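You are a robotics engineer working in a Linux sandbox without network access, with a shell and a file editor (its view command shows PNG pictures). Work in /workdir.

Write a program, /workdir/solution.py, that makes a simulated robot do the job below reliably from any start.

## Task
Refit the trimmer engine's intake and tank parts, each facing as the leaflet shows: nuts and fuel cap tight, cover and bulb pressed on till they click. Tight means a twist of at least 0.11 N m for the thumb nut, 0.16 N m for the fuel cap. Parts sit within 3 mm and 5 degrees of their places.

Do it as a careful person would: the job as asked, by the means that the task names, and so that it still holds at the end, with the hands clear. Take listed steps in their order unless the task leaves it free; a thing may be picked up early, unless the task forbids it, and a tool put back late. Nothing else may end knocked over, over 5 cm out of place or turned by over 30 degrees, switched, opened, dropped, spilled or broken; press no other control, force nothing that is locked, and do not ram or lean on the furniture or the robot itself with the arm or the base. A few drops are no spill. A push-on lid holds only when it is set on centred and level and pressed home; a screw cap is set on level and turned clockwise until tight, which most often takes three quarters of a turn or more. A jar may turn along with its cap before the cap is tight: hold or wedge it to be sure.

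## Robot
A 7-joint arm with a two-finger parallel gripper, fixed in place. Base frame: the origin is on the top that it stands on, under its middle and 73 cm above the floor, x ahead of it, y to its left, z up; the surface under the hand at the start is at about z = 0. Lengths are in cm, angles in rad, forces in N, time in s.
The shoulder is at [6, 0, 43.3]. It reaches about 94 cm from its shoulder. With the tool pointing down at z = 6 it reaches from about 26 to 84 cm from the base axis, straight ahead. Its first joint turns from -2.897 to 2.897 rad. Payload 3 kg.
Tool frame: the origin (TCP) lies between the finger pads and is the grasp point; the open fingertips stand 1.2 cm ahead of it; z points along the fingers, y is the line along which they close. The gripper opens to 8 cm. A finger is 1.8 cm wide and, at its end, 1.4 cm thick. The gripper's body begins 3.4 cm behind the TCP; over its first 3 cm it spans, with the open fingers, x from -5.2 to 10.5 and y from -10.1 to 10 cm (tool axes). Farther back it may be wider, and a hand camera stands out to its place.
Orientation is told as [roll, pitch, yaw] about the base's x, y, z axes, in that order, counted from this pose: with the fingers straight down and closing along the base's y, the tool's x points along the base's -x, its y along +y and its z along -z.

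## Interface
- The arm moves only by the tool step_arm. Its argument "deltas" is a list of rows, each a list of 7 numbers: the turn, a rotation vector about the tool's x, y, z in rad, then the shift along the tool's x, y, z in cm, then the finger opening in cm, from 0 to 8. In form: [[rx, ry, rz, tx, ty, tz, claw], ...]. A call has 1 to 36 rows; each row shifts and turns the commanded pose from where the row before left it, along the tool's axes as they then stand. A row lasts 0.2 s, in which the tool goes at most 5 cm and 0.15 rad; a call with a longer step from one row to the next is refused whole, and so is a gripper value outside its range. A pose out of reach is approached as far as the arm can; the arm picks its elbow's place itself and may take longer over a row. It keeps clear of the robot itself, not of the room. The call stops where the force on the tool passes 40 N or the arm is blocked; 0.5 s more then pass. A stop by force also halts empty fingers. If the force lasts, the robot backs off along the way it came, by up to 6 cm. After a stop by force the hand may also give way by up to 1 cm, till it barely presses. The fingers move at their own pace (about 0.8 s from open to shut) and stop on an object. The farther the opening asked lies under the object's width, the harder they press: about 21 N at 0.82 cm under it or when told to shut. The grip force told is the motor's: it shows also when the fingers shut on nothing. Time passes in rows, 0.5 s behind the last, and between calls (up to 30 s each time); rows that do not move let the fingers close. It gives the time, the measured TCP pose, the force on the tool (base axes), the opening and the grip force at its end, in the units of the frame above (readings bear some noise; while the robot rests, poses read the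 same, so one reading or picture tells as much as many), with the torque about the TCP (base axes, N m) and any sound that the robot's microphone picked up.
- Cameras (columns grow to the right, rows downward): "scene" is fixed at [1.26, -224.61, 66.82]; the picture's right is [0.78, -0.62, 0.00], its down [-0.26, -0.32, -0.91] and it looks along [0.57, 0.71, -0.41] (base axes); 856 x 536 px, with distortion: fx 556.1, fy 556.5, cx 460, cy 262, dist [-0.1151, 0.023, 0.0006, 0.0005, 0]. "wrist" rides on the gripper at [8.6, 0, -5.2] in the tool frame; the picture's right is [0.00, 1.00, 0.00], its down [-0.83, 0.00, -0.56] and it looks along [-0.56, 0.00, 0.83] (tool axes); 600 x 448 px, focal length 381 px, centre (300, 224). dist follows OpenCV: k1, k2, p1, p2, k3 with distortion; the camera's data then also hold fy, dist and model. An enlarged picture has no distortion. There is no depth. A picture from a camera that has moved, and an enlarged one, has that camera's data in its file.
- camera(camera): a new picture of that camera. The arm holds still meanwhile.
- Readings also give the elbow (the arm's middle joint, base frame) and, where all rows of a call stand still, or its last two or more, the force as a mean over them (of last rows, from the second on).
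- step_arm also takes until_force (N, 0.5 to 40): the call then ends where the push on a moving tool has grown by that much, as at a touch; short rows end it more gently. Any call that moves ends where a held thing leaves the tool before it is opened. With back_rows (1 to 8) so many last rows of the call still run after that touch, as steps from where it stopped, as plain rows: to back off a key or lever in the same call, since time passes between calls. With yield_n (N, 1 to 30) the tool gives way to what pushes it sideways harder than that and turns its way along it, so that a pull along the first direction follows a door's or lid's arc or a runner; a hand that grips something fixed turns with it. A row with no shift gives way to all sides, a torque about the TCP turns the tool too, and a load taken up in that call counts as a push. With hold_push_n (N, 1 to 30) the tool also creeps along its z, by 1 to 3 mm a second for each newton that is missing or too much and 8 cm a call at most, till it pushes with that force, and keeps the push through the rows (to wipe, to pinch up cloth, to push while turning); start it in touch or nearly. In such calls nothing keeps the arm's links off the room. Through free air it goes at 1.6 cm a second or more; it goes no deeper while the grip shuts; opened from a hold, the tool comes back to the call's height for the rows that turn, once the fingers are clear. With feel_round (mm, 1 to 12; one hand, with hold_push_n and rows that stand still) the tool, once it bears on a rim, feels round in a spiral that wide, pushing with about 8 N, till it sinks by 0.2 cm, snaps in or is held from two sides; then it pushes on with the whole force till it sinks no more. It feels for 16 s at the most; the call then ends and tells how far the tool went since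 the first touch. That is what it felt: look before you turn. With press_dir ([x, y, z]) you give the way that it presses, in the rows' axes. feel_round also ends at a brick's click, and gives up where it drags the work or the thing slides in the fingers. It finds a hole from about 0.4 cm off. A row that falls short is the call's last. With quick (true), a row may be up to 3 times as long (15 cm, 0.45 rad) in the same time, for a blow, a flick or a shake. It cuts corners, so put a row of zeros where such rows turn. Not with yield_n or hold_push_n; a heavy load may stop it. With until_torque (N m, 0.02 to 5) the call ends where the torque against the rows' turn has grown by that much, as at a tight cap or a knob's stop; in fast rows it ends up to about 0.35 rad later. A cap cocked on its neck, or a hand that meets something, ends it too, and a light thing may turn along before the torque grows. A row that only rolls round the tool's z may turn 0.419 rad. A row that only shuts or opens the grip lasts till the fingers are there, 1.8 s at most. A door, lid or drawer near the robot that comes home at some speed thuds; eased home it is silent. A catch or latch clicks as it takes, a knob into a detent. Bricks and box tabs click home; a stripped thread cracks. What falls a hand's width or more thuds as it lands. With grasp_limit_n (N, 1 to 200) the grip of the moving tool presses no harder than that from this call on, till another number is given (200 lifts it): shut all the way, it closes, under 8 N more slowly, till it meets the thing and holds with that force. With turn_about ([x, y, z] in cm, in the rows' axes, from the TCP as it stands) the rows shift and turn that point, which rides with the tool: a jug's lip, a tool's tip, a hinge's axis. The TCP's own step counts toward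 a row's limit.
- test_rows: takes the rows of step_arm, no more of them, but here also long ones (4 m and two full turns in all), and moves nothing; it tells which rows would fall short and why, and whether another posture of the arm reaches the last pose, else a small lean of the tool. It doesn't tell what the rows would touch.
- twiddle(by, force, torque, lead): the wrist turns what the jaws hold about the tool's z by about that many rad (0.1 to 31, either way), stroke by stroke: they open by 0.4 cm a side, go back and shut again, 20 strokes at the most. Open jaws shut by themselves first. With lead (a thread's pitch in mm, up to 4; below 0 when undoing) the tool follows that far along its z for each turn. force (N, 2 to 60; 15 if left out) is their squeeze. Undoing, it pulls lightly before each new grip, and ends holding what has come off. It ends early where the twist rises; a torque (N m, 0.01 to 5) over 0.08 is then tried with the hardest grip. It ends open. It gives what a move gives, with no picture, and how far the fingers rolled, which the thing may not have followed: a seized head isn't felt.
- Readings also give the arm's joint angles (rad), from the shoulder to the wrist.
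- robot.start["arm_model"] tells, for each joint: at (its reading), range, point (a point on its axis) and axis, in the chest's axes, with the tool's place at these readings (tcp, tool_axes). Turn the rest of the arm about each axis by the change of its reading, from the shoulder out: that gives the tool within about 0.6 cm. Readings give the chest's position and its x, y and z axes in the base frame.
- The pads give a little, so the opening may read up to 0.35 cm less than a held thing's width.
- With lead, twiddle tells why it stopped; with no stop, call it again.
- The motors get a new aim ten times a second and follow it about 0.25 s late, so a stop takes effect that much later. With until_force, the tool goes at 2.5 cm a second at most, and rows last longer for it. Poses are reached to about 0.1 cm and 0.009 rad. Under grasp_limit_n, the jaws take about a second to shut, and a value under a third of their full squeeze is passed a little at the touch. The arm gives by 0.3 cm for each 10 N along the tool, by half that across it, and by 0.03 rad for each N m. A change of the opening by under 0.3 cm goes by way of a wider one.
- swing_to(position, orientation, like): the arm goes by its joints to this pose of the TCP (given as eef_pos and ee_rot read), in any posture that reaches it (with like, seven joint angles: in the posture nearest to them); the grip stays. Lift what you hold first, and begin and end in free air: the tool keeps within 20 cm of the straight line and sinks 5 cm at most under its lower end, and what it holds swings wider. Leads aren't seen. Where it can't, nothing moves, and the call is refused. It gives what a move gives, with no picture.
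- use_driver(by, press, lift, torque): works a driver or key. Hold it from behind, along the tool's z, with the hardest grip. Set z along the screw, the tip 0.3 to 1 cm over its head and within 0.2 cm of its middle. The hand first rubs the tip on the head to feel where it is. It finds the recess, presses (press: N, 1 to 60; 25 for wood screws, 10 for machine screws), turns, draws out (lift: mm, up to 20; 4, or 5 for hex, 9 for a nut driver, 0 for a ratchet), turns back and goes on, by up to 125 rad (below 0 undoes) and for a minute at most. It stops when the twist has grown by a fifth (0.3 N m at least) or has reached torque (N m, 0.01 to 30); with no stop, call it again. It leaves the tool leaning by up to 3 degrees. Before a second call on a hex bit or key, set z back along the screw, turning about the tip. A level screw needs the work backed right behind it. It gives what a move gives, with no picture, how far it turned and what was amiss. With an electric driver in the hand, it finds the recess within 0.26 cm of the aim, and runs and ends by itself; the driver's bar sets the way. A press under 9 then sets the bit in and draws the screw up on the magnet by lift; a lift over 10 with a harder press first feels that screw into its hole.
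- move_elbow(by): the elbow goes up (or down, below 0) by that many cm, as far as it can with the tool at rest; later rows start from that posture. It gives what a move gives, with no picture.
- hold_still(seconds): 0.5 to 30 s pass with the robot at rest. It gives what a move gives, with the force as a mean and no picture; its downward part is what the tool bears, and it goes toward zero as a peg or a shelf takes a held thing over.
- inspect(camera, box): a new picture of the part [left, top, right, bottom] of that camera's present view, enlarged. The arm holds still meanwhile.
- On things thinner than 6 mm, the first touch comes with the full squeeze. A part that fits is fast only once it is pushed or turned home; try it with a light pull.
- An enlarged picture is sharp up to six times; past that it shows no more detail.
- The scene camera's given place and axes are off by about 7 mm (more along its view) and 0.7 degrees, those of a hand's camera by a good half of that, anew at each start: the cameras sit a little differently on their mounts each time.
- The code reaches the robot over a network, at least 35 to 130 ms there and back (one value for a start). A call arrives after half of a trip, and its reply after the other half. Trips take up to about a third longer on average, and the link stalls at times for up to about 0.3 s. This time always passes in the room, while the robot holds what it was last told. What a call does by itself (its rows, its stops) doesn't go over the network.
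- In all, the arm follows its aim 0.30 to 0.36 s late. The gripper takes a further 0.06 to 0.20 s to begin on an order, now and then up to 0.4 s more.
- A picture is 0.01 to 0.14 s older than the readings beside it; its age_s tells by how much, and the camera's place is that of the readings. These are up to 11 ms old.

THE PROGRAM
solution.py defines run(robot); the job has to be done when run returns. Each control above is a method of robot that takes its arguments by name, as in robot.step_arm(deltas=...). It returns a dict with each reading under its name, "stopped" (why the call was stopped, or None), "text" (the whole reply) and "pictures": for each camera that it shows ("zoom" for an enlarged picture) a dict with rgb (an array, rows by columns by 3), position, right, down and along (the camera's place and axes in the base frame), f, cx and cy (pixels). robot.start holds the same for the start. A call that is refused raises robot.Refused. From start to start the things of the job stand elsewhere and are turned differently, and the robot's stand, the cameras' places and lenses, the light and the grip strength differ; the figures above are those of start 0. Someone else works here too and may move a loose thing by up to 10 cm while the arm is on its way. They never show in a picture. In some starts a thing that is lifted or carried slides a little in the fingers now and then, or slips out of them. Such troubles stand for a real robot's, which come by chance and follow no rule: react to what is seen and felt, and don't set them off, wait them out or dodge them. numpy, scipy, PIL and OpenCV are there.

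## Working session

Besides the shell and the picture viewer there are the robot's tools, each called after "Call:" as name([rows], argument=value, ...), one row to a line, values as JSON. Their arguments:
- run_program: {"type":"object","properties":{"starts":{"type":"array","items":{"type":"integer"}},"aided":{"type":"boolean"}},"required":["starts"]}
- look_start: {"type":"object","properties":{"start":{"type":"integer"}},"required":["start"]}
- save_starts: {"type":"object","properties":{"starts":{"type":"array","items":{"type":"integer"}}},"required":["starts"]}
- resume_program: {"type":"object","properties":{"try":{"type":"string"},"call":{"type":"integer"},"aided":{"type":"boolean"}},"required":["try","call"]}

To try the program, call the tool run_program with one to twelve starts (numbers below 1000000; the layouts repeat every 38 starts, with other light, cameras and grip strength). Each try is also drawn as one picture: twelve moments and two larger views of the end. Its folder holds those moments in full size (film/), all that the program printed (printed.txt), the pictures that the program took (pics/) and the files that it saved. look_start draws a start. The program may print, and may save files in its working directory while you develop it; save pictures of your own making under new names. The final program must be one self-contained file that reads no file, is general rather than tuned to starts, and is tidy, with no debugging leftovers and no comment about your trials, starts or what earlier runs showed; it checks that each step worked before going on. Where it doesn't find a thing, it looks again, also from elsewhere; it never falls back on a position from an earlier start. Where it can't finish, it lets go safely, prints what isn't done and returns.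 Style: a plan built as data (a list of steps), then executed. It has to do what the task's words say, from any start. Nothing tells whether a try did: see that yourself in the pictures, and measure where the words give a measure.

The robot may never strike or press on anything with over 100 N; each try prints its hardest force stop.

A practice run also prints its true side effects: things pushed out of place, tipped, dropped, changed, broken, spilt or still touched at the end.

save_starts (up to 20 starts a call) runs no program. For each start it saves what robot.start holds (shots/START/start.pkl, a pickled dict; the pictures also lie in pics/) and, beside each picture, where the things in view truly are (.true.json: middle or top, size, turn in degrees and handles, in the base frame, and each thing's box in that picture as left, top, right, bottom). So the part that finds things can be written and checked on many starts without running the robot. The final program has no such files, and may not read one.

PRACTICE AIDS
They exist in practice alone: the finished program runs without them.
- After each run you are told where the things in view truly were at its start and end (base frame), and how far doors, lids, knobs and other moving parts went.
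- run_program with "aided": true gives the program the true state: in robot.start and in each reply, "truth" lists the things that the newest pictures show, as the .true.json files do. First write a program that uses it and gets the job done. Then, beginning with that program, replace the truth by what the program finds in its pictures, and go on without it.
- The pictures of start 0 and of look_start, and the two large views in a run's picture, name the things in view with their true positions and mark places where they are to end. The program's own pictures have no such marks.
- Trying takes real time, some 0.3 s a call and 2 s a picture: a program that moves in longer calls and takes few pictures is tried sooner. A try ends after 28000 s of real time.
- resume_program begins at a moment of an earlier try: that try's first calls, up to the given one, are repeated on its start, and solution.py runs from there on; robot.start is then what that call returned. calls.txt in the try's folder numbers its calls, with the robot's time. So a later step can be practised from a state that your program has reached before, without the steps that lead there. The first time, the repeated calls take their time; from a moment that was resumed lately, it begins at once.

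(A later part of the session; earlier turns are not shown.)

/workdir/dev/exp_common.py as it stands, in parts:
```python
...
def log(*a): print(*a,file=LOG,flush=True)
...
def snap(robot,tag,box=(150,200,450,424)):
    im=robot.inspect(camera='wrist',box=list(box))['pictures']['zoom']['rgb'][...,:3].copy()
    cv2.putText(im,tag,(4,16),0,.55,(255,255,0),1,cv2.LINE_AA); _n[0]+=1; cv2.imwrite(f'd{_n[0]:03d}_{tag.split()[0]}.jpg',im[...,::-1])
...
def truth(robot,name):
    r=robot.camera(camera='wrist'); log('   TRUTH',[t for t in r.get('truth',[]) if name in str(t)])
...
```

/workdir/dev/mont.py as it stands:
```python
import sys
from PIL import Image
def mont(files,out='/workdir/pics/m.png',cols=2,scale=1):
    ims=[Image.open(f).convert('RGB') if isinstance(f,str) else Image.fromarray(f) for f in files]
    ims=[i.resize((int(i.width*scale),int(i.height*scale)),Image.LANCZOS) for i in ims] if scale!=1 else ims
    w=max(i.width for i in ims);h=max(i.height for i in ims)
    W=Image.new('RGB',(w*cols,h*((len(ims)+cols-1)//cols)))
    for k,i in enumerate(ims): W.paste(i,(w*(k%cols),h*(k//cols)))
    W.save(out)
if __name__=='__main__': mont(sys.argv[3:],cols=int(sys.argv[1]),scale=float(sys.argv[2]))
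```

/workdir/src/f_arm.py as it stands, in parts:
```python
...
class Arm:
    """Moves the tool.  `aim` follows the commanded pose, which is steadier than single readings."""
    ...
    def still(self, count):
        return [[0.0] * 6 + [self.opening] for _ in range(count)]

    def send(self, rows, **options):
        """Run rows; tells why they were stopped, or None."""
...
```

```bash
cd /workdir; cat src/g_plan.py src/h_job.py
```

```text
# ---------------------------------------------------------------- the plan

@dataclass(frozen=True, eq=False)
class Step:
    part: Part
    seat: tuple             # where the part's origin belongs, in the engine's frame
    entry: float            # height over the seat at which it first meets the engine
    perch: float = 0.0      # height over the seat at which it rests until it is fastened
    press: float = 0.0      # the hardest push that it may take to make it click
    twist: float = 0.0      # N m at which it is tight
    lead: float = 0.0       # of its thread


FLOOR = 5.8     # of the fitted air box

PLAN = [
    Step(GASKET, (0, 0, 0.0), entry=STUD_TIP),
    Step(SPACER, (0, 0, 0.15), entry=STUD_TIP - 0.15),
    Step(CARBURETTOR, (0, 0, 1.75), entry=STUD_TIP - 1.75),
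    Step(CHOKE, (0, 0, 4.55), entry=STUD_TIP - 4.55),
    Step(AIR_BOX, (0, 0, 5.0), entry=STUD_TIP - 5.0),
    Step(NUT, (2.0, 0, FLOOR), entry=STUD_TIP - FLOOR, perch=0.54, twist=0.11, lead=0.08),
    Step(NUT, (-2.0, 0, FLOOR), entry=STUD_TIP - FLOOR, perch=0.54, twist=0.11, lead=0.08),
    Step(FILTER, (0, 0, FLOOR), entry=1.8),
    Step(COVER, (0, 0, FLOOR), entry=2.0, perch=0.58, press=30),
    Step(STRAINER, (*NECK, -1.45), entry=1.7),
    Step(BULB, (*PRIMER, -1.0), entry=0.85, perch=0.1, press=14),
    Step(CAP, (*NECK, -1.33), entry=2.4, perch=0.61, twist=0.16, lead=0.3),
]


# ---------------------------------------------------------------- the job

LEANS = (0.0, 0.1, -0.1, 0.2, -0.2, 0.3, -0.3, 0.4, -0.4, 0.5, -0.5, 0.6, -0.6)
PROBES = [np.zeros(3), np.zeros(3), *ring(0.12, 0, count=6), *ring(0.24, 0, count=12)]


def strain(tool):
    """How awkward a pose is for the arm."""
    if not comfortable(tool):
        return np.inf
    return 0.02 * (roll_of(tool) + 0.5) ** 2 + 0.2 * max(stretch(tool) - STRETCHED + 1, 0)


def crowding(tool, gap, points):
    """How badly the hand crowds these points."""
    local = apply(inverse(tool), points)
    room = min(piece.distance(local) for piece in hand(gap))
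    return 0.3 * max(1.0 - room, 0) + 10 * max(0.1 - room, 0)


class Job:
    def __init__(self, robot):
        self.arm = Arm(robot)
        self.eyes = Eyes(robot, self.arm)
        self.engine = None
        self.loose = {}         # step: pose in which its part was last seen lying
        self.done = []
        self.held = None        # pose of the held part in the tool's frame

    @property
    def cruise(self):
        """A height of the tool at which a held part clears the finished engine."""
        return self.engine[2, 3] + 12.5

    def seat(self, step):
        return self.engine @ pose(step.seat)

    def measure_engine(self):
        """Look at the engine from all round, to place it and to true up the camera."""
        arm, eyes, views = self.arm, self.eyes, []
        middle, facing = apply(self.engine, (0, -7, 0)), heading(self.engine[:3, 3])
        for turn, lean, distance in ((-1.2, 0.55, 30), (-1.2, 0, 26), (0.3, 0, 26), (1.1, 0.55, 30),
                                     (1.9, -0.15, 26), (3.0, 0, 26)):
            arm.travel(eyes.aimed(middle, distance, facing + turn, lean), self.cruise)
            views += [eyes.study(INTAKE, self.engine, 1.2), eyes.study(TANK, self.engine, 1.2)]
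        eyes.lens.compare(eyes.pairs)
        self.engine = calibrate(views, eyes.lens, ENGINE.shape, self.engine, (0.4, 0.3, 0.3, 0.2, 0.2, 0.1, 0.1, 0.06))
        for shape, place, turns in ((INTAKE, (0, 0, 10), (3.0, 1.9, 0.3)), (TANK, (0, -14.3, 6), (1.9, 0.3))):
            for turn in turns:
                arm.travel(tool_pose(apply(self.engine, place), facing + turn), self.engine[2, 3] + 10)
                views.append(eyes.study(shape, self.engine))
        eyes.lens.compare(eyes.pairs)
        self.engine = calibrate(views, eyes.lens, ENGINE.shape, self.engine, (0.1, 0.06, 0.06, 0.04, 0.04, 0.03, 0.03))
        self.views = views
        if np.median([support(view, ENGINE.shape, self.engine) for view in views]) < 0.5:
            raise Trouble("the engine's outline does not show where it was taken to be")

    # ------------------------------------------------------------ taking a part

    def obstacles(self, step):
        things = [(ENGINE_BULK, self.engine)] + [(other.part.shape, self.seat(other)) for other in self.done]
        things += [(other.part.shape, frame) for other, frame in self.loose.items() if other is not step]
        return np.vstack([skeleton(shape, frame) for shape, frame in things])

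    def best_seat(self, step, held):
        """Of the turns in which the part fits its seat, the one that suits the hand best, and its cost."""
        points, choices = self.obstacles(step), []
        for turn in np.arange(0, WHOLE - 0.01, step.part.period or np.pi / 12):
            seat = self.seat(step) @ upright((0, 0, 0), turn)
            tool = seat @ inverse(held)
            choices.append((strain(tool) + (0 if step.part.period else crowding(tool, step.part.width, points)), seat))
        return min(choices, key=lambda choice: choice[0])

    def best_grasp(self, step, frame):
        """The tool's pose, in the lying part's frame, in which to take it."""
        part, points, choices = step.part, self.obstacles(step), []
        for turn, lean in product(np.arange(0, WHOLE - 0.01, HALF if part.period else np.pi / 12), LEANS):
            grasp = tool_pose(UP * (part.tips + 1.2 * np.cos(lean) + 0.9 * abs(np.sin(lean))), part.across + turn, lean)
            grasp = shifted(grasp, -grasp[:3, 2] * (0.6, 0.6, 0))
            tool = frame @ grasp
            cost = 2 * abs(lean) + max(strain(tool), strain(shifted(tool, 2.5 * UP)))
            if np.isfinite(cost):
                cost += crowding(tool, part.width + 1.6, points)
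                cost += self.best_seat(step, inverse(grasp))[0] if part.period else 0
                choices.append((cost, grasp))
        for cost, grasp in sorted(choices, key=lambda choice: choice[0])[:40]:
            over = shifted(frame @ grasp, 2.5 * UP)
            if cost < 4 and self.arm.reaches(route(self.arm.aim, over, self.cruise) + [frame @ grasp]):
                return grasp
        raise Trouble("there is no way to get hold of it")

    def take(self, step):
        arm, part = self.arm, step.part
        frame = self.find(step)
        grasp = self.best_grasp(step, frame)
        clear = part.height - part.tips + 0.5
        arm.opening = part.width + 1.6
        arm.travel(shifted(frame @ grasp, (clear + 3) * UP), self.cruise)
        frame = self.look_again(step, frame)
        arm.creep(eased(shifted(frame @ grasp, clear * UP)))
        frame = self.look_again(step, frame)
        arm.creep(frame @ grasp)
        arm.grip(0)
        if abs(arm.gap - part.width + 0.08) > 0.3:
            raise Trouble(f"the fingers closed to {arm.gap:.1f} cm")
        self.held = inverse(arm.tool) @ frame
        self.held[1, 3] = 0
        self.look_in_hand(part, resting=True)
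        arm.go(shifted(arm.aim, 2.2 * UP), pace=0.6)

    def look_again(self, step, frame):
        part = step.part
        view = self.eyes.study(part.shape, frame, 1.3)
        frame = sweep(view, part.shape, frame, (0.8, 0.8, 0, 0, 0, 0.12 * bool(part.period)))
        frame = refine([view], part.shape, frame, (0.3, 0.3, 0.02, 0, 0, 0.1 * bool(part.period)))
        if self.judge("lie", view, part, frame) < 0.4:
            raise Trouble("it is no longer where it was seen")
        self.loose[step] = frame
        return frame

    def look_in_hand(self, part, resting=False):
        """Measure how the part sits between the fingers."""
        view = self.eyes.study(part.shape, self.arm.tool @ self.held)
        tool = view.tool
        before = tool @ self.held
        near = refine([view], part.shape, before, (0.1, 0.03, 0.005, 0.003, 0.002, 0.005), tool)
        far = sweep(view, part.shape, before, (1.0, 0, 1.0, 0, 0.3, 0), tool)
        far = refine([view], part.shape, far, (0.3, 0.03, 0.3, 0.005, 0.1, 0.005), tool)
        a, b = self.judge("near", view, part, near), self.judge("far", view, part, far)
        self.held = inverse(tool) @ (far if b > a + 0.1 else near)
        self.note("held", offset(before, near), offset(before, far))

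    # ------------------------------------------------------------ fitting it

    def height(self, step):
        """Of the held part over its seat."""
        return (self.arm.tool @ self.held)[2, 3] - self.seat(step)[2, 3]

    def set_on(self, step):
        """Carry the part over and lower it lightly, trying a little aside wherever it catches."""
        arm = self.arm
        seat = self.best_seat(step, self.held)[1]

        def over(height, aside=0.0):
            return seat @ pose(height * UP + aside) @ inverse(self.held)

        arm.travel(over(step.entry + 2.0), self.cruise)
        self.look_in_hand(step.part)
        lowest = step.perch - 0.3
        if step.entry + step.seat[2] == STUD_TIP:
            lowest = max(lowest, self.engine[2, 3] + STUD_TIP - 3.6 - over(0)[2, 3])
        enough = max(lowest + 0.2, step.perch + (0.25 if step.perch else 0.7))
        start = step.entry + 0.3
        for aside in PROBES:
            arm.creep(over(start, aside))
            if not arm.push(over(max(start - 0.8, lowest), aside), 0.06, rest=0, until_force=5, yield_n=6):
                arm.push(over(lowest, aside), 0.12, until_force=5, yield_n=3)
            self.note("probe", aside, self.height(step), enough)
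            if self.height(step) < enough:
                return
            start = self.height(step) + 0.3
            arm.push(over(start, aside), 0.15, yield_n=3)
            self.look_in_hand(step.part)
        raise Trouble("it does not go on")

    def press_home(self, step, clicks):
        self.arm.push(shifted(self.arm.aim, -(step.perch + 0.3 + 0.03 * step.press) * UP), 0.08, until_force=step.press)
        self.note("press", self.height(step), self.arm.clicks - clicks)
        if self.arm.clicks == clicks:
            raise Trouble("it did not click")

    def screw_home(self, step):
        """Turn stroke by stroke until the twist rises, then on in small steps until it is ample."""
        arm, part, seat = self.arm, step.part, self.seat(step)
        place = seat[:3, 3] + (step.perch + part.tips + 1.2) * UP
        points = self.obstacles(step)
        yaws = heading(place) + ROLL_MIDDLE + np.arange(2.4, -2.41, -0.2)
        free = [crowding(tool_pose(place, yaw), part.width + 1, points) < 0.25 for yaw in yaws]
        self.note("free", "".join("o" if one else "x" for one in free))
        first, count = yaws[0], (free + [False]).index(False) - 1
        arm.grip(part.width + 1)
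        arm.creep(shifted(arm.aim, (part.height - part.tips + 0.3) * UP))
        arm.go(tool_pose((*place[:2], arm.place[2]), first))
        arm.creep(tool_pose(place, first))
        for stroke in range(int(1.6 * step.perch / step.lead * WHOLE / (0.2 * count)) + 1):
            arm.grip(0)
            sinks = np.diff(np.round(np.arange(count + 1) * 0.2 * step.lead / WHOLE, 2))
            if arm.send([[0, 0, 0.2, 0, 0, sink, 0] for sink in sinks.tolist()], until_torque=step.twist):
                break
            arm.grip(part.width + 1)
            arm.send([[0, 0, -0.2, 0, 0, 0, arm.opening]] * count)
        else:
            raise Trouble("it does not get tight")
        arm.grip(part.width + 1)
        arm.go(tool_pose(arm.place, first - 1.0))
        arm.grip(0)
        twists = []
        while len(twists) < 24:
            arm.send([[0, 0, 0.025, 0, 0, 0, 0]] * 2)
            twists.append(arm.reply["ft_torque"][2])
            if twists[-1] > 3 * step.twist or sum(twists[-3:]) / 3 > 1.6 * step.twist:
                break
        self.note("twists", stroke, twists)

    def let_go(self, step):
        arm = self.arm
        arm.grip(step.part.width + 1.2)
        self.held = None
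        top = self.seat(step)[2, 3] + max(step.entry, step.part.height)
        arm.go(shifted(arm.aim, (top + 3.5 - arm.place[2]) * UP), pace=0.8)

    def check(self, step):
        part, seat = step.part, self.seat(step)
        self.arm.grip(8)
        view = self.eyes.study(part.shape, seat, 1.3)
        frame = refine([view], part.shape, seat, (0.1, 0.1, 0.2, 0.02, 0.02, 0.03))
        self.note("check", offset(seat, frame), self.judge("check", view, part, frame))

    def carry_out(self, step):
        self.take(step)
        clicks = self.arm.clicks
        self.set_on(step)
        if step.press:
            self.press_home(step, clicks)
        if step.twist:
            self.screw_home(step)
        self.let_go(step)
        self.check(step)
        self.done.append(step)
        del self.loose[step]
        self.rest()

    def rest(self):
        place = apply(self.engine, (0, -7, 14))
        self.arm.travel(tool_pose(place, heading(place) + 0.3), self.cruise)
        self.arm.straighten()
```

```bash
cd /workdir; cat dev/aided.py dev/exp_common.py dev/lib.py lg.sh mk.sh; ls runs/021_start1 | head -80
```

```text
ORIGIN={CARBURETTOR:(0,.28),CHOKE:(-1.42,0)}
def t_find(self,step):
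    part=step.part
    r=self.arm.robot.camera(camera='scene'); ts=[t for t in r['truth'] if t['name']==part.name and t['centre'][2]<9]
    if not ts:
        self.arm.travel(self.eyes.aimed(np.array([68,28,1.]),45,.5,.3),25); ts=[t for t in self.arm.robot.camera(camera='wrist')['truth'] if t['name']==part.name and t['centre'][2]<9]
    if not ts: raise Trouble('not seen')
    t=ts[0]; log('TRUTH',t)
    self.loose[step]=upright((*t['centre'][:2],t['foot_top_z'][0]-11+self.engine[2,3]),np.radians(t['yaw']))@pose((*ORIGIN.get(part,(0,0)),0))
    return self.loose[step]
def t_judge(self,tag,view,part,frame):
    s=support(view,part.shape,frame); log(tag,part.name,round(s,2),frame[:3,3],round(np.degrees(yaw_of(frame)),1)); draw(f'{tag} {s:.2f}',view,part.shape,frame)
    REC.append((tag,part.name,view.number,view.gap,frame)); return s
Job.find=t_find; Job.judge=t_judge; Job.note=lambda self,*a:log(*a)
REC=[]; _view=Eyes.view; PICS=[]
def t_view(self,p):
    v=_view(self,p); v.number=len(PICS); PICS.append(dict(p,rgb=cv2.imencode('.png',p['rgb'][...,:3])[1],gap=v.gap,tool=self.arm.tool)); return v
Eyes.view=t_view
def run(robot):
    job=Job(robot); job.engine=E0; arm=job.arm
    try:
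        for p,d,y,l in (((52,0,0),55,0,.5),((50.9,15.6,1),55,-.785,.5)):
            arm.travel(job.eyes.aimed(np.array(p),d,y,l),40); REC.append(('survey','',job.eyes.wide().number,8,None))
        job.measure_engine(); log('ENGINE',job.engine[:3,3],np.degrees(yaw_of(job.engine)),offset(np.eye(4),job.eyes.lens.mount),[round(support(v,ENGINE.shape,job.engine),2) for v in job.views])
        job.rest()
        for step in PLAN:
            for k in range(3):
                log('STEP',step.part.name)
                try: job.carry_out(step); break
                except Trouble as t:
                    print(step.part.name,t); log('TROUBLE',t); REC.append(('trouble','',job.eyes.wide().number,8,None))
                    if arm.opening==0 and arm.gap>.5 and arm.place[2]>8: return
                    arm.grip(8); job.held=None; job.rest()
            else: return
    finally:
        pickle.dump((REC,PICS,job.eyes.lens.__dict__,job.engine),open('rec.pkl','wb'))
import pickle
np.set_printoptions(suppress=True,precision=3,linewidth=170)
LOG=open('log.txt','w')
def log(*a): print(*a,file=LOG,flush=True)
_n=[0]
def draw(tag,view,shape,frame):
    im=(255*(view.rgb/255)**.8).astype(np.uint8)
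    for u in view.pixels(view.outline(shape,frame)[0]): cv2.circle(im,tuple((u*16).astype(int)),12,(255,0,255),-1,cv2.LINE_AA,4)
    cv2.putText(im,tag,(4,16),0,.55,(255,255,0),1,cv2.LINE_AA); _n[0]+=1; cv2.imwrite(f'd{_n[0]:03d}_{tag.split()[0]}.jpg',im[...,::-1])
_note=Arm.note
SKIP=('time','eef_pos','ee_rot','force','ft_torque','finger_gap','gripper_force','joint angles','elbow','chest','joints allow','mean force')
def note(self,r):
    log('    .',r['time'],r['eef_pos'],r['ee_rot'],'F',r.get('mean force',r['force']),'T',r['ft_torque'],'g',r['finger_gap'],r['gripper_force'],'q',np.round(r['joint angles'],2).tolist(),'el',round(float(np.cross([np.cos(heading(r['eef_pos'])),np.sin(heading(r['eef_pos'])),0],np.array(r['elbow'])-SHOULDER)[2]),1),[l for l in r['text'].split('\n') if not l.startswith(SKIP)] or '')
    return _note(self,r)
Arm.note=note

E0=upright((46.15,20.3,11),np.pi/4)
def travel(arm,t,z=24):
    st=arm.go(*route(arm.aim,t,z))
    if st: raise Trouble(st)
def err(arm): return np.rint(np.r_[(arm.tool[:3,3]-arm.place)*100,offset(arm.aim,arm.tool)[3:]*1000]).astype(int)
def inE(arm): return apply(inverse(E0),arm.tool[:3,3])
def snap(robot,tag,box=(150,200,450,424)):
    im=robot.inspect(camera='wrist',box=list(box))['pictures']['zoom']['rgb'][...,:3].copy()
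    cv2.putText(im,tag,(4,16),0,.55,(255,255,0),1,cv2.LINE_AA); _n[0]+=1; cv2.imwrite(f'd{_n[0]:03d}_{tag.split()[0]}.jpg',im[...,::-1])
HOPS=[(0,0),(0,0)]+[(.13*np.cos(a),.13*np.sin(a)) for a in np.arange(6)*np.pi/3]+[(.25*np.cos(a),.25*np.sin(a)) for a in np.arange(12)*np.pi/6]
def truth(robot,name):
    r=robot.camera(camera='wrist'); log('   TRUTH',[t for t in r.get('truth',[]) if name in str(t)])
def pick(arm,part,p,pitch=0,yaw=None,tips=None,z=24,**k):
    F=upright(p,np.pi/4); tips=part.tips if tips is None else tips
    G=tool_pose(F[:3,3]+UP*(tips+1.2*np.cos(pitch)+0.9*abs(np.sin(pitch))),yaw_of(F)+part.across if yaw is None else yaw,pitch)
    G=shifted(G,-G[:3,2]*(.6,.6,0))
    arm.opening=part.width+1.6
    up=part.height-tips+.6; travel(arm,shifted(G,UP*(up+1.5)),z); arm.go(shifted(G,UP*up),pace=.5); arm.go(G,pace=.25,yield_n=8,until_force=6); arm.grip(0,**k)
    H=inverse(arm.tool)@F; H[1,3]=0; log(part.name,'H',H[:3,3]); arm.go(shifted(arm.aim,UP*2),pace=.7); return H
def home(arm):
    t=arm.aim; q=list(arm.reply['joint angles']); h=heading(arm.place)
    like=[h,.2,0,q[3],0,q[5],-(roll_of(t)+ROLL_MIDDLE)]
    arm.note(arm.robot.swing_to(position=t[:3,3].round(2).tolist(),orientation=Rotation.from_matrix((t@FINGERS_DOWN)[:3,:3]).as_euler('xyz').round(3).tolist(),like=like))
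def tq(arm,n=3):
    return np.round([arm.robot.hold_still(seconds=1)['ft_torque'][2] for _ in range(n)],3).tolist()
import glob,json,pickle,sys,os,time
sys.path.insert(0,'/workdir/dev')
from mont import mont
exec(''.join(open(f).read() for f in sorted(glob.glob('/workdir/src/*.py'))))
np.set_printoptions(suppress=True,precision=3,linewidth=170)
def overlay(view,*pairs,gamma=.7,tag=''):
    im=(255*(view.rgb/255)**gamma).astype(np.uint8)
    for (shape,frame),c in zip(pairs,[(255,0,255),(0,255,255),(0,255,0)]*20):
        for u in view.pixels(view.outline(shape,frame)[0]): cv2.circle(im,tuple((u*16).astype(int)),11,c,-1,cv2.LINE_AA,4)
    cv2.putText(im,tag,(4,16),0,.55,(255,255,0),1,cv2.LINE_AA)
    return im
#!/bin/bash
# compact log
R=${2:-$(ls -d /workdir/runs/* | tail -1)}
sed -E 's/ q \[[^]]*\]//; s/; the commanded pose[^"'"'"']*(.s line, as far along as the tool got)?//; s/the force on the tool changed by as much as was asked/FORCE/; s/, /,/g' $R/log.txt | cut -c1-${1:-260}
#!/bin/bash
cd /workdir; cat src/*.py dev/exp_common.py dev/$1.py > solution.py
calls.txt
d001_lie.jpg
d002_lie.jpg
d003_near.jpg
d004_far.jpg
d005_near.jpg
d006_far.jpg
d007_check.jpg
d008_lie.jpg
d009_lie.jpg
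d010_near.jpg
d011_far.jpg
d012_near.jpg
d013_far.jpg
d014_check.jpg
d015_lie.jpg
d016_lie.jpg
d017_near.jpg
d018_far.jpg
d019_near.jpg
d020_far.jpg
d021_check.jpg
d022_lie.jpg
d023_lie.jpg
d024_near.jpg
d025_far.jpg
d026_near.jpg
d027_far.jpg
d028_check.jpg
d029_lie.jpg
d030_lie.jpg
d031_near.jpg
d032_far.jpg
d033_near.jpg
d034_far.jpg
d035_check.jpg
d036_lie.jpg
d037_lie.jpg
d038_near.jpg
d039_far.jpg
d040_near.jpg
d041_far.jpg
d042_check.jpg
d043_lie.jpg
d044_lie.jpg
d045_near.jpg
d046_far.jpg
d047_near.jpg
d048_far.jpg
d049_check.jpg
d050_lie.jpg
d051_lie.jpg
d052_near.jpg
d053_far.jpg
d054_near.jpg
d055_far.jpg
d056_check.jpg
d057_lie.jpg
d058_lie.jpg
d059_near.jpg
d060_far.jpg
d061_near.jpg
d062_far.jpg
film
film.png
log.txt
pics
printed.txt
rec.pkl
solution.py
```

```bash
cd /workdir; ./lg.sh 230 | tail -120; cat runs/021_start1/printed.txt; tail -30 runs/021_start1/calls.txt | cut -c1-200
```

```text
check [ 0.023 -0.011  0.041 -0.003 -0.006  0.   ] 0.704182509509306
    . 429.2 [51.11,15.43,25.0] [0.002,0.0,0.632] F [0.15,-0.14,-0.32] T [0.0,0.01,0.03] g 8.01 0.0 el -1.1 
STEP thumb nut
TRUTH {'name': 'thumb nut','centre': [77.4,24.4,2.1],'size': [1.6,1.5,1.8],'yaw': 45.0,'tilt': 0,'foot_top_z': [1.2,3.0]}
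    . 433.8 [77.4,24.39,7.6] [-0.005,0.003,0.527] F [0.36,0.11,0.04] T [-0.05,-0.02,-0.02] g 3.05 0.0 el -1.8 
lie thumb nut 0.81 [77.454 24.403  1.192] 45.0
    . 438.0 [77.38,24.44,4.62] [-0.003,0.002,0.527] F [0.18,0.18,-0.19] T [0.0,0.03,-0.01] g 3.05 0.1 el -1.6 
lie thumb nut 0.79 [77.46  24.42   1.191] 45.0
    . 440.6 [77.44,24.44,3.23] [-0.003,0.002,0.527] F [-0.26,-0.06,0.03] T [0.06,-0.05,-0.02] g 3.05 0.0 el -1.6 
    . 441.9 [77.45,24.44,3.24] [0.004,0.005,0.527] F [0.14,-0.17,0.35] T [-0.02,-0.01,0.0] g 1.49 35.0 el -1.8 
near thumb nut 0.87 [77.453 24.439  1.217] 45.0
far thumb nut 0.81 [77.911 24.694  0.929] 45.0
held [ 0. -0. -0.  0.  0. -0.] [ 0.504 -0.145 -0.289 -0.009 -0.033 -0.   ]
    . 444.0 [77.42,24.43,5.4] [0.004,0.005,0.527] F [-0.13,-0.05,-0.21] T [0.01,-0.02,0.02] g 1.49 35.0 el -1.7 
    . 449.1 [44.76,18.85,21.85] [0.005,0.002,0.79] F [0.12,0.21,-0.53] T [0.0,-0.01,-0.01] g 1.49 34.8 el -1.0 
near thumb nut 0.91 [44.784 18.824 19.792] 60.1
far thumb nut 0.94 [44.774 18.814 19.789] 60.1
held [-0.006 -0.001 -0.    -0.     0.    -0.   ] [-0.02   0.003 -0.003  0.003  0.011  0.   ]
    . 452.2 [44.76,18.85,20.16] [0.005,0.002,0.79] F [-0.08,-0.1,-0.21] T [-0.01,0.01,0.0] g 1.49 34.6 el -1.5 
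    . 455.5 [44.78,18.9,19.36] [0.005,0.002,0.79] F [-1.1,0.8,-0.2] T [-0.01,-0.02,0.04] g 1.49 35.5 el -2.0 ["stopped in row 14: FORCE"]
probe [0. 0. 0.] 0.5189444819797195 0.79
free ooooooooooooooooooooooooo
    . 456.8 [44.78,18.89,19.36] [0.005,0.002,0.79] F [0.06,-0.03,-0.01] T [-0.02,-0.01,0.0] g 2.47 0.1 el -2.0 
    . 459.3 [44.74,18.92,20.67] [0.005,0.002,0.79] F [0.07,0.09,-0.07] T [-0.03,0.03,-0.04] g 2.47 0.0 el -1.4 
    . 464.6 [44.78,18.87,20.59] [0.0,0.002,-2.646] F [0.15,0.23,0.18] T [0.0,-0.03,0.01] g 2.47 0.0 el -3.7 
    . 467.1 [44.78,18.9,19.36] [0.0,0.002,-2.646] F [-0.2,-0.24,0.24] T [-0.01,0.01,0.01] g 2.47 0.0 el -4.4 
    . 468.6 [44.78,18.9,19.36] [0.0,0.004,-2.646] F [0.14,-0.16,0.02] T [0.0,-0.03,0.0] g 1.44 35.4 el -4.4 
    . 474.1 [44.75,18.9,19.29] [0.0,0.002,-1.168] F [-2.5,1.2,0.0] T [0.0,-0.01,0.01] g 1.44 35.0 el 0.4 
    . 475.3 [44.83,18.85,19.3] [0.0,0.002,-1.159] F [-0.76,0.38,-0.05] T [0.0,0.0,-0.05] g 2.47 0.1 el 0.5 
    . 480.8 [44.8,18.9,19.25] [0.0,0.002,-2.639] F [-0.1,-0.2,0.5] T [-0.01,-0.01,0.01] g 2.47 0.0 el -4.9 
    . 482.1 [44.81,18.89,19.25] [0.0,0.002,-2.641] F [0.32,-0.27,0.33] T [0.01,-0.04,0.01] g 1.49 35.3 el -4.9 
    . 488.5 [44.74,18.93,19.2] [-0.002,0.0,-1.164] F [1.8,0.3,0.3] T [0.02,-0.03,-0.02] g 1.49 34.7 el 0.2 
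    . 490.9 [44.76,18.91,19.28] [-0.002,0.0,-1.164] F [0.19,-0.1,-0.68] T [-0.02,0.0,-0.02] g 2.48 0.1 el 0.5 
    . 496.4 [44.78,18.87,19.22] [0.002,0.002,-2.641] F [-0.6,-0.2,0.3] T [-0.02,0.01,0.0] g 2.48 0.0 el -4.4 
    . 497.6 [44.78,18.87,19.22] [0.002,0.002,-2.642] F [-0.29,0.25,0.18] T [0.01,-0.01,0.01] g 1.48 34.1 el -4.4 
    . 503.1 [44.75,18.87,19.16] [0.003,0.002,-1.159] F [-0.1,-0.5,0.4] T [0.0,-0.02,0.0] g 1.48 34.9 el 0.6 
    . 504.4 [44.75,18.87,19.16] [0.003,0.002,-1.159] F [-0.22,-0.03,0.38] T [0.0,0.0,-0.01] g 2.51 0.2 el 0.6 
    . 509.9 [44.83,18.94,19.16] [0.0,0.0,-2.642] F [0.5,-0.2,-0.4] T [0.01,-0.02,-0.01] g 2.51 0.0 el -4.2 
    . 511.4 [44.83,18.94,19.17] [0.0,0.0,-2.642] F [-0.02,0.05,0.26] T [0.0,0.03,0.02] g 1.48 35.3 el -4.2 
    . 516.9 [44.73,18.94,19.1] [-0.002,0.0,-1.162] F [-3.0,2.3,-0.2] T [-0.02,-0.03,0.01] g 1.48 35.1 el 0.7 
    . 518.2 [44.83,18.89,19.12] [-0.002,0.0,-1.162] F [-0.84,0.45,-0.14] T [0.03,-0.03,-0.02] g 2.46 0.1 el 0.7 
    . 523.7 [44.78,18.86,19.16] [0.002,0.002,-2.643] F [0.2,-0.4,0.7] T [-0.03,-0.02,0.01] g 2.46 0.0 el -4.9 
    . 525.0 [44.78,18.86,19.16] [0.002,0.002,-2.644] F [-0.02,0.17,0.08] T [0.0,0.02,0.05] g 1.49 35.2 el -4.9 
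    . 530.5 [44.79,18.86,19.1] [0.002,-0.002,-1.163] F [-0.4,-0.1,0.8] T [0.0,0.0,-0.02] g 1.49 35.3 el 0.4 
    . 531.7 [44.79,18.86,19.1] [0.002,-0.002,-1.163] F [-0.06,0.01,-0.05] T [0.0,-0.02,-0.01] g 2.52 0.1 el 0.4 
    . 537.2 [44.81,18.88,19.09] [0.002,0.002,-2.639] F [0.2,0.1,1.1] T [-0.02,0.06,-0.03] g 2.52 0.1 el -4.3 
    . 538.7 [44.78,18.86,19.09] [0.002,0.0,-2.648] F [-0.13,0.23,0.25] T [-0.02,0.02,0.01] g 1.48 35.0 el -4.3 
    . 544.2 [44.77,18.87,19.01] [-0.002,-0.002,-1.162] F [0.1,-0.7,-0.1] T [-0.01,0.01,0.03] g 1.48 34.7 el 0.4 
    . 545.5 [44.77,18.87,19.0] [-0.002,-0.002,-1.162] F [-0.35,0.05,-0.27] T [-0.01,-0.01,-0.03] g 2.53 0.0 el 0.4 
    . 551.0 [44.79,18.91,18.96] [0.0,0.0,-2.644] F [0.4,0.0,-0.6] T [-0.01,0.0,0.03] g 2.53 0.0 el -4.8 
    . 552.3 [44.8,18.89,18.96] [0.0,0.0,-2.646] F [0.33,-0.68,0.31] T [-0.04,0.02,-0.01] g 1.48 35.0 el -4.8 
    . 557.8 [44.77,18.9,18.9] [0.0,0.002,-1.164] F [-3.0,1.7,-0.2] T [0.0,-0.01,0.01] g 1.48 34.4 el 0.3 
    . 559.2 [44.84,18.84,18.9] [0.0,0.002,-1.164] F [-0.62,0.21,-0.14] T [-0.01,-0.01,-0.02] g 2.46 0.1 el 0.3 
    . 564.7 [44.83,18.84,18.93] [0.0,0.002,-2.639] F [-0.4,0.2,-0.7] T [-0.01,0.02,-0.01] g 2.46 0.0 el -5.3 
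    . 566.0 [44.8,18.89,18.93] [0.0,0.002,-2.648] F [-0.74,1.64,0.13] T [0.0,0.03,-0.03] g 1.52 35.0 el -5.4 
    . 571.1 [44.74,18.9,18.86] [0.002,0.002,-0.551] F [0.5,0.3,-0.3] T [0.0,0.0,-0.08] g 1.51 35.1 el -0.5 ['stopped in row 22: the torque grew by the amount asked']
    . 572.4 [44.74,18.9,18.85] [0.0,0.002,-0.543] F [-0.07,0.13,-0.27] T [0.02,-0.04,0.0] g 2.49 0.0 el -0.5 
    . 578.1 [44.74,18.95,18.86] [0.004,0.002,2.642] F [-0.21,0.02,0.03] T [0.02,-0.01,0.01] g 2.49 0.1 el -3.6 
    . 579.4 [44.72,18.91,18.86] [0.005,0.002,2.644] F [-0.65,-1.32,0.29] T [-0.08,0.08,0.05] g 1.45 34.7 el -3.6 
    . 580.5 [44.72,18.91,18.86] [0.002,0.002,2.597] F [0.2,-0.4,0.9] T [-0.05,0.09,0.08] g 1.45 35.1 el -3.6 
    . 581.6 [44.72,18.91,18.86] [0.002,0.0,2.552] F [0.9,0.1,0.4] T [0.03,-0.04,0.18] g 1.45 35.3 el -3.7 
    . 582.7 [44.73,18.91,18.86] [0.0,0.0,2.501] F [-0.3,-0.9,0.7] T [-0.04,0.04,0.17] g 1.45 34.4 el -3.6 
    . 583.8 [44.73,18.92,18.86] [0.0,0.0,2.452] F [-0.7,0.3,0.9] T [-0.04,0.05,0.21] g 1.49 34.7 el -3.4 
twists 7 [0.08,0.18,0.17,0.21]
    . 585.0 [44.73,18.92,18.86] [0.0,0.0,2.442] F [0.01,0.13,0.1] T [-0.01,0.0,-0.02] g 2.68 0.1 el -3.4 
    . 587.1 [44.7,18.89,22.05] [0.0,0.0,2.442] F [0.08,0.11,0.15] T [0.01,0.0,0.01] g 2.68 0.1 el -1.7 
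    . 588.8 [44.7,18.89,22.04] [0.0,0.0,2.442] F [0.02,0.1,-0.21] T [0.0,0.03,0.0] g 7.93 0.2 el -1.7 
check thumb nut 0.75 [44.793 18.896 16.834] 45.0
check [ 0.027 -0.016  0.042 -0.    -0.008  0.   ] 0.7531945309509075
    . 593.9 [51.24,15.35,24.95] [0.002,-0.001,0.635] F [0.29,-0.02,0.13] T [0.04,0.0,-0.02] g 7.93 0.1 el -1.4 
    . 595.5 [51.16,15.31,24.99] [0.002,-0.001,0.635] F [0.2,-0.1,0.2] T [-0.01,-0.03,-0.02] g 7.93 0.2 el 0.1 
STEP air filter
TRUTH {'name': 'air filter','centre': [68.9,30.8,2.2],'size': [7.5,4.1,2.0],'yaw': 45.0,'tilt': 0,'foot_top_z': [1.2,3.2]}
    . 599.7 [69.02,30.74,7.84] [-0.005,-0.002,0.778] F [0.02,0.14,-0.42] T [0.01,-0.01,0.0] g 5.67 0.0 el -0.1 
lie air filter 0.93 [68.943 30.758  1.187] 45.1
    . 604.0 [68.98,30.7,4.86] [0.003,0.0,0.787] F [0.12,0.41,0.14] T [0.05,0.01,-0.01] g 5.67 0.2 el -0.1 
lie air filter 0.92 [68.963 30.762  1.188] 45.1
    . 607.0 [68.99,30.72,3.25] [0.003,0.0,0.787] F [0.29,0.12,-0.13] T [-0.01,-0.03,0.0] g 5.67 0.1 el -0.3 
    . 608.5 [68.98,30.72,3.23] [0.003,0.0,0.787] F [-0.02,0.08,0.13] T [-0.02,-0.01,0.01] g 4.02 35.0 el -0.3 
near air filter 0.88 [68.978 30.75   1.221] 45.1
far air filter 0.91 [68.982 30.754  1.236] 45.1
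held [ 0.012  0.005  0.001 -0.    -0.    -0.   ] [ 0.018  0.005  0.016 -0.001 -0.006  0.   ]
    . 610.7 [68.93,30.78,5.39] [0.003,0.0,0.787] F [0.1,-0.06,0.06] T [0.0,0.01,-0.02] g 4.02 35.0 el -0.5 
    . 615.2 [46.13,20.38,22.7] [0.003,0.0,0.787] F [-0.06,0.06,-0.27] T [0.0,0.01,0.01] g 4.0 34.4 el -0.2 
near air filter 0.9 [46.134 20.375 20.681] 45.1
far air filter 0.93 [46.159 20.4   20.668] 45.1
held [-0.006 -0.002 -0.001  0.    -0.001  0.001] [ 0.029 -0.002 -0.014  0.    -0.006  0.   ]
    . 618.4 [46.11,20.36,21.0] [0.005,0.0,0.787] F [-0.06,0.01,-0.07] T [0.01,0.0,0.02] g 4.0 33.8 el -0.3 
    . 622.1 [46.17,20.33,20.13] [0.003,0.0,0.787] F [-0.2,0.0,-0.9] T [0.02,0.02,0.0] g 4.0 34.6 el -0.5 
    . 625.5 [46.2,20.35,18.88] [0.003,0.0,0.787] F [-0.6,0.3,0.9] T [-0.01,-0.03,0.0] g 4.0 34.9 el -0.5 ["stopped in row 15: FORCE"]
probe [0. 0. 0.] 0.0460295804144657 0.7
    . 627.0 [46.2,20.35,18.87] [0.003,0.0,0.787] F [0.09,0.04,0.2] T [0.01,0.0,-0.02] g 5.33 0.1 el -0.5 
    . 629.0 [46.21,20.35,22.33] [0.003,0.0,0.787] F [-0.04,0.1,0.13] T [0.0,0.02,0.0] g 5.33 0.2 el -0.1 
    . 630.3 [46.21,20.35,22.33] [0.003,0.0,0.787] F [-0.04,0.05,-0.06] T [-0.02,-0.04,0.0] g 8.01 0.0 el -0.1 
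check air filter 0.92 [46.214 20.356 16.858] 45.2
check [ 0.064  0.01   0.067  0.001 -0.001  0.002] 0.9171118218241613
    . 632.4 [51.19,15.41,25.02] [-0.003,-0.002,0.632] F [0.39,-0.34,0.26] T [-0.02,0.0,0.0] g 8.01 0.1 el -0.2 
STEP filter cover
TRUTH {'name': 'filter cover','centre': [61.5,38.9,2.6],'size': [8.8,5.4,2.8],'yaw': 45.0,'tilt': 0,'foot_top_z': [1.2,4.0]}
    . 636.6 [61.55,38.98,8.61] [0.0,0.0,0.785] F [0.23,0.53,-0.21] T [-0.02,0.02,-0.02] g 7.02 0.0 el -1.6 
lie filter cover 0.83 [61.533 38.895  1.183] 45.0
    . 641.1 [61.61,38.96,5.67] [0.0,0.0,0.785] F [-0.19,0.1,0.29] T [-0.01,-0.02,-0.01] g 7.02 0.0 el -1.5 
lie filter cover 0.8 [61.514 38.883  1.184] 45.0
    . 644.8 [61.49,38.86,3.24] [0.0,0.0,0.785] F [-0.09,0.31,0.12] T [-0.01,0.02,-0.03] g 7.02 0.1 el -1.4 
    . 646.9 [61.49,38.86,3.22] [0.0,0.0,0.785] F [0.27,-0.04,0.13] T [-0.02,0.04,-0.01] g 5.35 35.3 el -1.4 
near filter cover 0.76 [61.504 38.897  1.197] 45.1
far filter cover 0.77 [61.512 38.903  1.195] 45.1
held [ 0.011  0.012 -0.    -0.    -0.     0.001] [ 0.022  0.011 -0.002 -0.001 -0.002  0.001]
    . 649.1 [61.45,38.89,5.47] [0.0,0.0,0.785] F [0.25,-0.01,-0.18] T [-0.01,0.02,0.02] g 5.31 35.4 el -1.7 
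    . 653.6 [46.11,20.26,22.87] [0.0,0.0,0.785] F [-0.21,0.0,-0.3] T [0.01,0.01,0.01] g 5.31 34.9 el -0.6 
near filter cover 0.73 [46.139 20.285 20.838] 45.1
far filter cover 0.73 [46.162 20.312 20.826] 45.0
held [-0.005  0.001  0.     0.     0.     0.   ] [ 0.031  0.003 -0.011  0.    -0.002 -0.001]
    . 656.8 [46.14,20.27,21.15] [0.0,0.0,0.785] F [0.06,0.14,-0.24] T [-0.02,0.0,-0.03] g 5.31 34.4 el -0.6 
    . 660.3 [46.1,20.27,20.31] [0.0,0.0,0.785] F [0.0,0.2,-0.4] T [-0.01,0.0,0.02] g 5.31 34.7 el -0.4 
    . 662.9 [46.16,20.24,19.46] [0.0,0.0,0.785] F [-1.0,0.1,1.2] T [-0.01,0.03,0.01] g 5.31 35.2 el -0.8 ["stopped in row 11: FORCE"]
probe [0. 0. 0.] 0.6321237369376931 0.83
    . 667.1 [46.25,20.27,19.39] [0.013,-0.002,0.782] F [-1.7,-0.9,2.8] T [0.1,0.0,-0.05] g 5.31 35.5 el -0.6 ["stopped in row 18: FORCE"]
press 0.562552490602453 0
TROUBLE it did not click
filter cover it did not click
314 615.2 s step_arm
315 615.3 s inspect
316 618.4 s step_arm
317 622.1 s step_arm
318 625.5 s step_arm
319 627.0 s step_arm
320 629.0 s step_arm
321 630.3 s step_arm
322 630.4 s inspect
323 630.5 s test_rows
324 632.4 s step_arm
325 632.4 s camera
326 632.6 s test_rows
327 632.7 s test_rows
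328 636.6 s step_arm
329 636.6 s inspect
330 641.1 s step_arm
331 641.1 s inspect
332 644.8 s step_arm
333 646.9 s step_arm
334 646.9 s inspect
335 649.1 s step_arm
336 649.1 s test_rows
337 653.6 s step_arm
338 653.7 s inspect
339 656.8 s step_arm
340 660.3 s step_arm
341 662.9 s step_arm
342 667.1 s step_arm
343 667.2 s camera
```

```bash
cd /workdir; R=runs/021_start1; ls $R/pics | tail -5; python3 dev/mont.py 3 1 $R/d035_check.jpg $R/d049_check.jpg $R/d056_check.jpg $R/d059_near.jpg $R/d061_near.jpg $(ls $R/pics/*wrist.png | tail -1)
```

```text
377_zoom.png
381_zoom.json
381_zoom.png
387_wrist.json
387_wrist.png
```

View /workdir/pics/m.png

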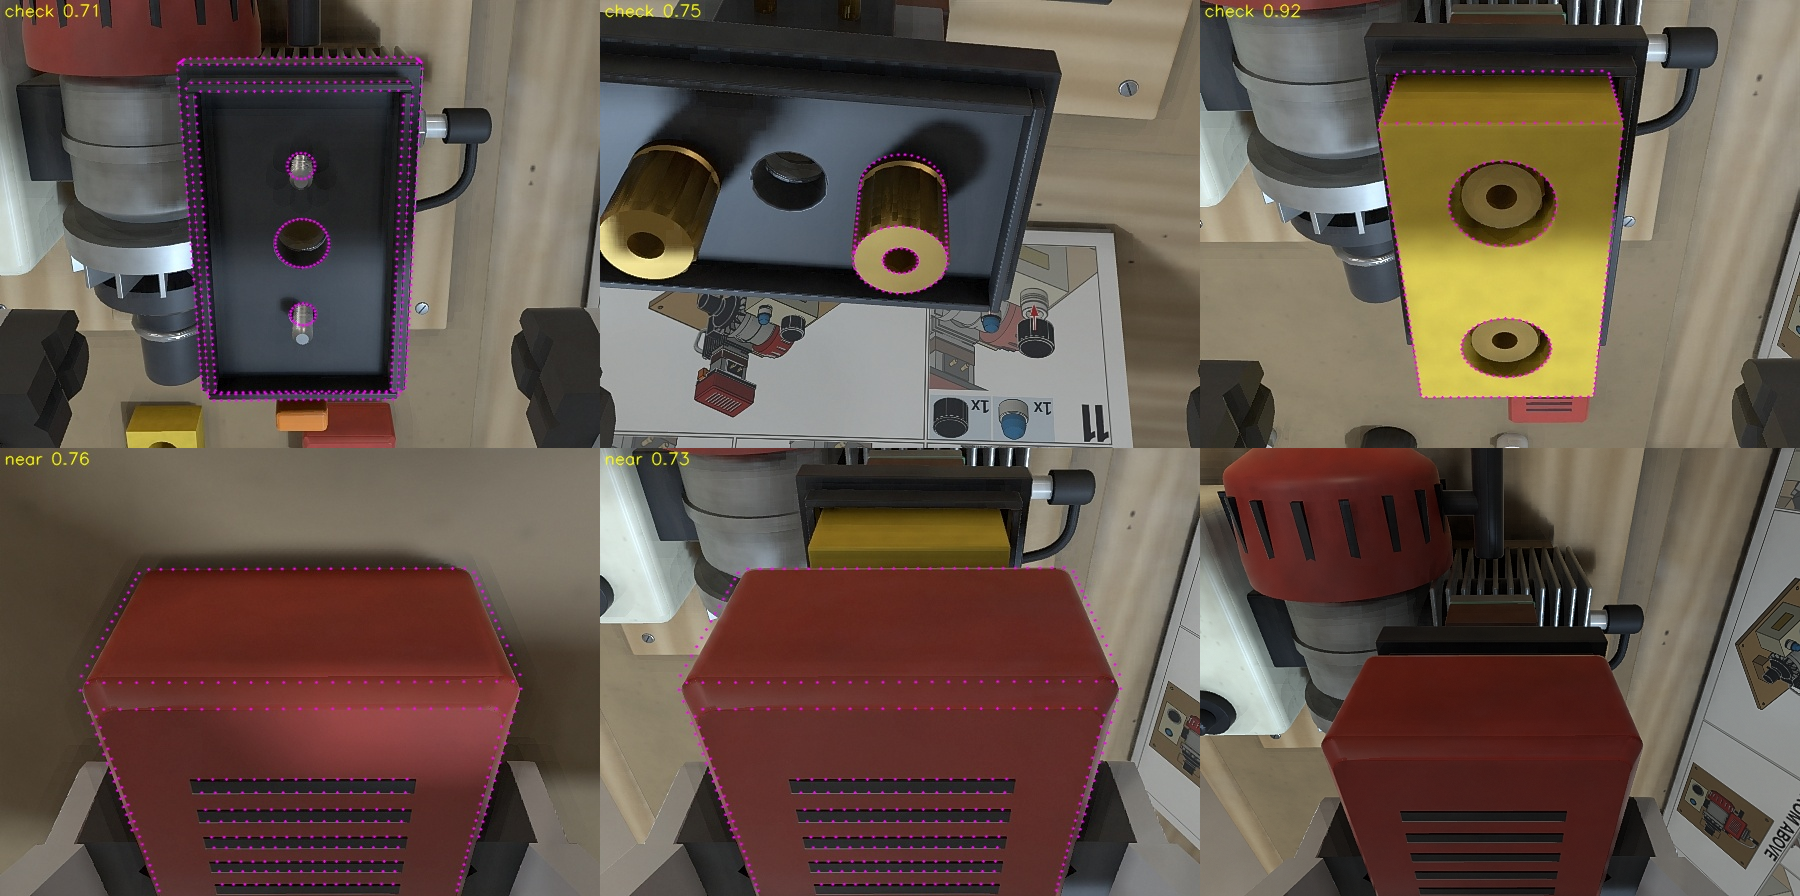

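```bash
cd /workdir; cat dev/exp8.py; cat > dev/exp11.py <<'EOF'
def run(robot):
    arm=Arm(robot); arm.opening=0
    for f in (8,15,22,30):
        arm.send(arm.still(10),hold_push_n=f,yield_n=3)
        log('push',f,arm.clicks)
    snap(robot,'a',(100,100,500,400))
    if not arm.clicks:
        arm.send(arm.still(4),hold_push_n=28,feel_round=3)
        log('feel',arm.clicks)
    snap(robot,'b',(100,100,500,400))
    truth(robot,'cover')
EOF
./mk.sh exp11
```

```text
def run(robot):
    arm=Arm(robot); arm.opening=2.5
    def lower(H,S,start,end,f=4):
        at=lambda h:S@pose((0,0,h))@inverse(H)
        travel(arm,at(start+1.2)); arm.go(at(start+.4),pace=.2); arm.go(at(start),pace=.15,yield_n=8); snap(robot,'over',(130,190,470,444))
        st=arm.push(at(end),.08,until_force=f,yield_n=4)
        log('DOWN',bool(st),offset(S,arm.tool@H)); snap(robot,'down',(130,190,470,444))
    def away(part):
        arm.grip(part.width+1.2); arm.go(shifted(arm.aim,UP*4),pace=.7); snap(robot,'rel',(130,100,470,354)); truth(robot,part.name)
    travel(arm,tool_pose((56,20,26),.5)); home(arm)
    H=pick(arm,NUT,(77.4,24.4,1.2),0,yaw=np.pi/4)
    S=E0@pose((-2,0,5.85)); lower(H,S,1.25,0)
    for k in range(3):
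        arm.note(robot.twiddle(by=31,force=15,torque=.18,lead=.8)); arm.adopt(); arm.opening=arm.gap
        log('TW',apply(inverse(E0),(arm.tool@H)[:3,3]))
        if arm.reply['stopped']: break
    away(NUT); travel(arm,tool_pose((56,20,26),.5)); home(arm)
    H=pick(arm,FILTER,(68.92,30.78,1.2)); S=E0@pose((0,0,5.85)); lower(H,S,2.1,-.3); away(FILTER)
    H=pick(arm,COVER,(61.49,38.88,1.2)); lower(H,S,2.3,-.4)
    for f in (10,15,20,25,30):
        arm.push(shifted(arm.aim,-UP*1.5),.06,until_force=f); log('PRESS',f,offset(S,arm.tool@H))
        if 'click' in arm.reply['text']: break
    snap(robot,'pressed',(130,190,470,444)); away(COVER)
    H=pick(arm,STRAINER,(83.4,30.43,1.2),-.42,yaw=.38,tips=1.3); snap(robot,'held',(130,190,470,444))
    S=E0@pose((*NECK,.22-1.7)); lower(H,S,2.1,-.3); away(STRAINER)
    H=pick(arm,BULB,(71.07,44.94,1.2),-.15,yaw=.6); snap(robot,'held',(130,190,470,444))
    S=E0@pose((*PRIMER,-.98)); lower(H,S,1.2,-.3)
    for f in (10,15,20,25,30):
        arm.push(shifted(arm.aim,-UP*1.5),.06,until_force=f); log('PRESS',f,offset(S,arm.tool@H))
        if 'click' in arm.reply['text']: break
    snap(robot,'pressed',(130,190,470,444)); away(BULB)
    H=pick(arm,CAP,(77.82,38.23,1.2),-.3,yaw=.5); snap(robot,'held',(130,190,470,444))
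    S=E0@pose((*NECK,0)); lower(H,S,1.5,-2); away(CAP)
```

Call:
resume_program(try="021_start1", call=341, aided=true)

```text
start 1: the program ran to its end; ended at 679 s after 8 calls; force stops 0; side effects: engine cover is still touched; picture: runs/022_start1/film.png
truly, at the start (base frame, cm): intake gasket middle [38.0, -15.0, 3.1], turned 45.0 degrees; spacer block middle [37.5, 0.0, 2.0], turned 45.0 degrees; carburettor middle [29.2, -7.9, 2.6], turned 45.0 degrees; choke plate middle [44.2, -8.8, 3.8], turned 45.0 degrees; air box middle [25.5, 4.2, 1.9], turned 45.0 degrees; air filter middle [68.9, 30.8, 2.2], turned 45.0 degrees; fuel strainer middle [83.4, 30.4, 2.5], turned 45.0 degrees; thumb nut middle [73.2, 20.2, 2.1], turned 45.0 degrees; thumb nut middle [77.4, 24.4, 2.1], turned 45.0 degrees; filter cover middle [61.5, 38.9, 2.6], turned 45.0 degrees; fuel cap middle [77.8, 38.2, 2.7], turned 45.0 degrees; trimmer engine middle [50.4, 16.8, 9.5], turned 45.0 degrees
truly, at the end (base frame, cm): intake gasket middle [46.1, 20.3, 11.1], turned 45.0 degrees; spacer block middle [46.2, 20.3, 12.0], turned 45.0 degrees; carburettor middle [46.4, 20.1, 14.1], turned 45.0 degrees; air box middle [46.2, 20.3, 16.7], turned 44.0 degrees; fuel strainer middle [83.4, 30.4, 2.5], turned 45.0 degrees; filter cover middle [46.2, 20.3, 18.3], turned 44.0 degrees; fuel cap middle [77.8, 38.2, 2.7], turned 45.0 degrees; trimmer engine middle [50.4, 16.8, 9.5], turned 45.0 degrees; brown work board middle [50.9, 15.6, 1.5], turned 45.0 degrees; leaflet middle [33.2, 44.1, 13.3], turned 47.0 degrees
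truly, parts that move: white mailer left front ear turns from 90 (shut) to 0 (open) degrees: -0 at the start, -0 to -0 on the way, -0 at the end; white mailer front wall turns from 90 (shut) to 0 (open) degrees: 0 at the start, 0 to 0 on the way, 0 at the end
```

```bash
cd /workdir; ./lg.sh 400
```

```text
    . 662.9 [46.17,20.24,19.44] [0.0,0.0,0.785] F [-0.1,0.7,0.7] T [-0.03,0.01,0.01] g 5.36 35.0 el -0.9 ["stopped in row 11: FORCE"]
    . 665.6 [46.22,20.27,19.39] [0.009,0.004,0.787] F [-1.44,-1.18,7.06] T [0.03,0.29,0.0] g 5.36 34.7 el -0.7 
push 8 0
    . 668.3 [46.26,20.25,19.35] [0.021,0.003,0.785] F [-1.7,-1.49,13.58] T [0.07,0.34,-0.04] g 5.36 34.7 el -0.8 
push 15 0
    . 671.0 [46.3,20.24,19.36] [0.031,0.002,0.784] F [-2.27,-2.31,20.94] T [0.31,0.5,-0.02] g 5.36 34.9 el -0.8 
push 22 0
    . 673.7 [46.32,20.23,19.32] [0.044,0.003,0.784] F [-0.71,-1.41,28.68] T [0.31,0.68,0.01] g 5.36 35.0 el -1.0 
push 30 0
    . 679.1 [46.14,20.34,18.75] [-0.021,-0.021,0.771] F [1.73,1.13,9.54] T [0.07,0.12,-0.03] g 5.36 35.3 el -0.6 ['the tool went since the first touch: [-0.14,0.1,-0.54]','heard: snap','stopped in row 4: it sank and bears again,or is held from two sides']
feel 1
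   TRUTH [{'name': 'filter cover','centre': [46.2,20.3,18.3],'size': [8.8,5.4,2.8],'yaw': 44.0,'tilt': 0,'foot_top_z': [16.8,19.7]}]
```

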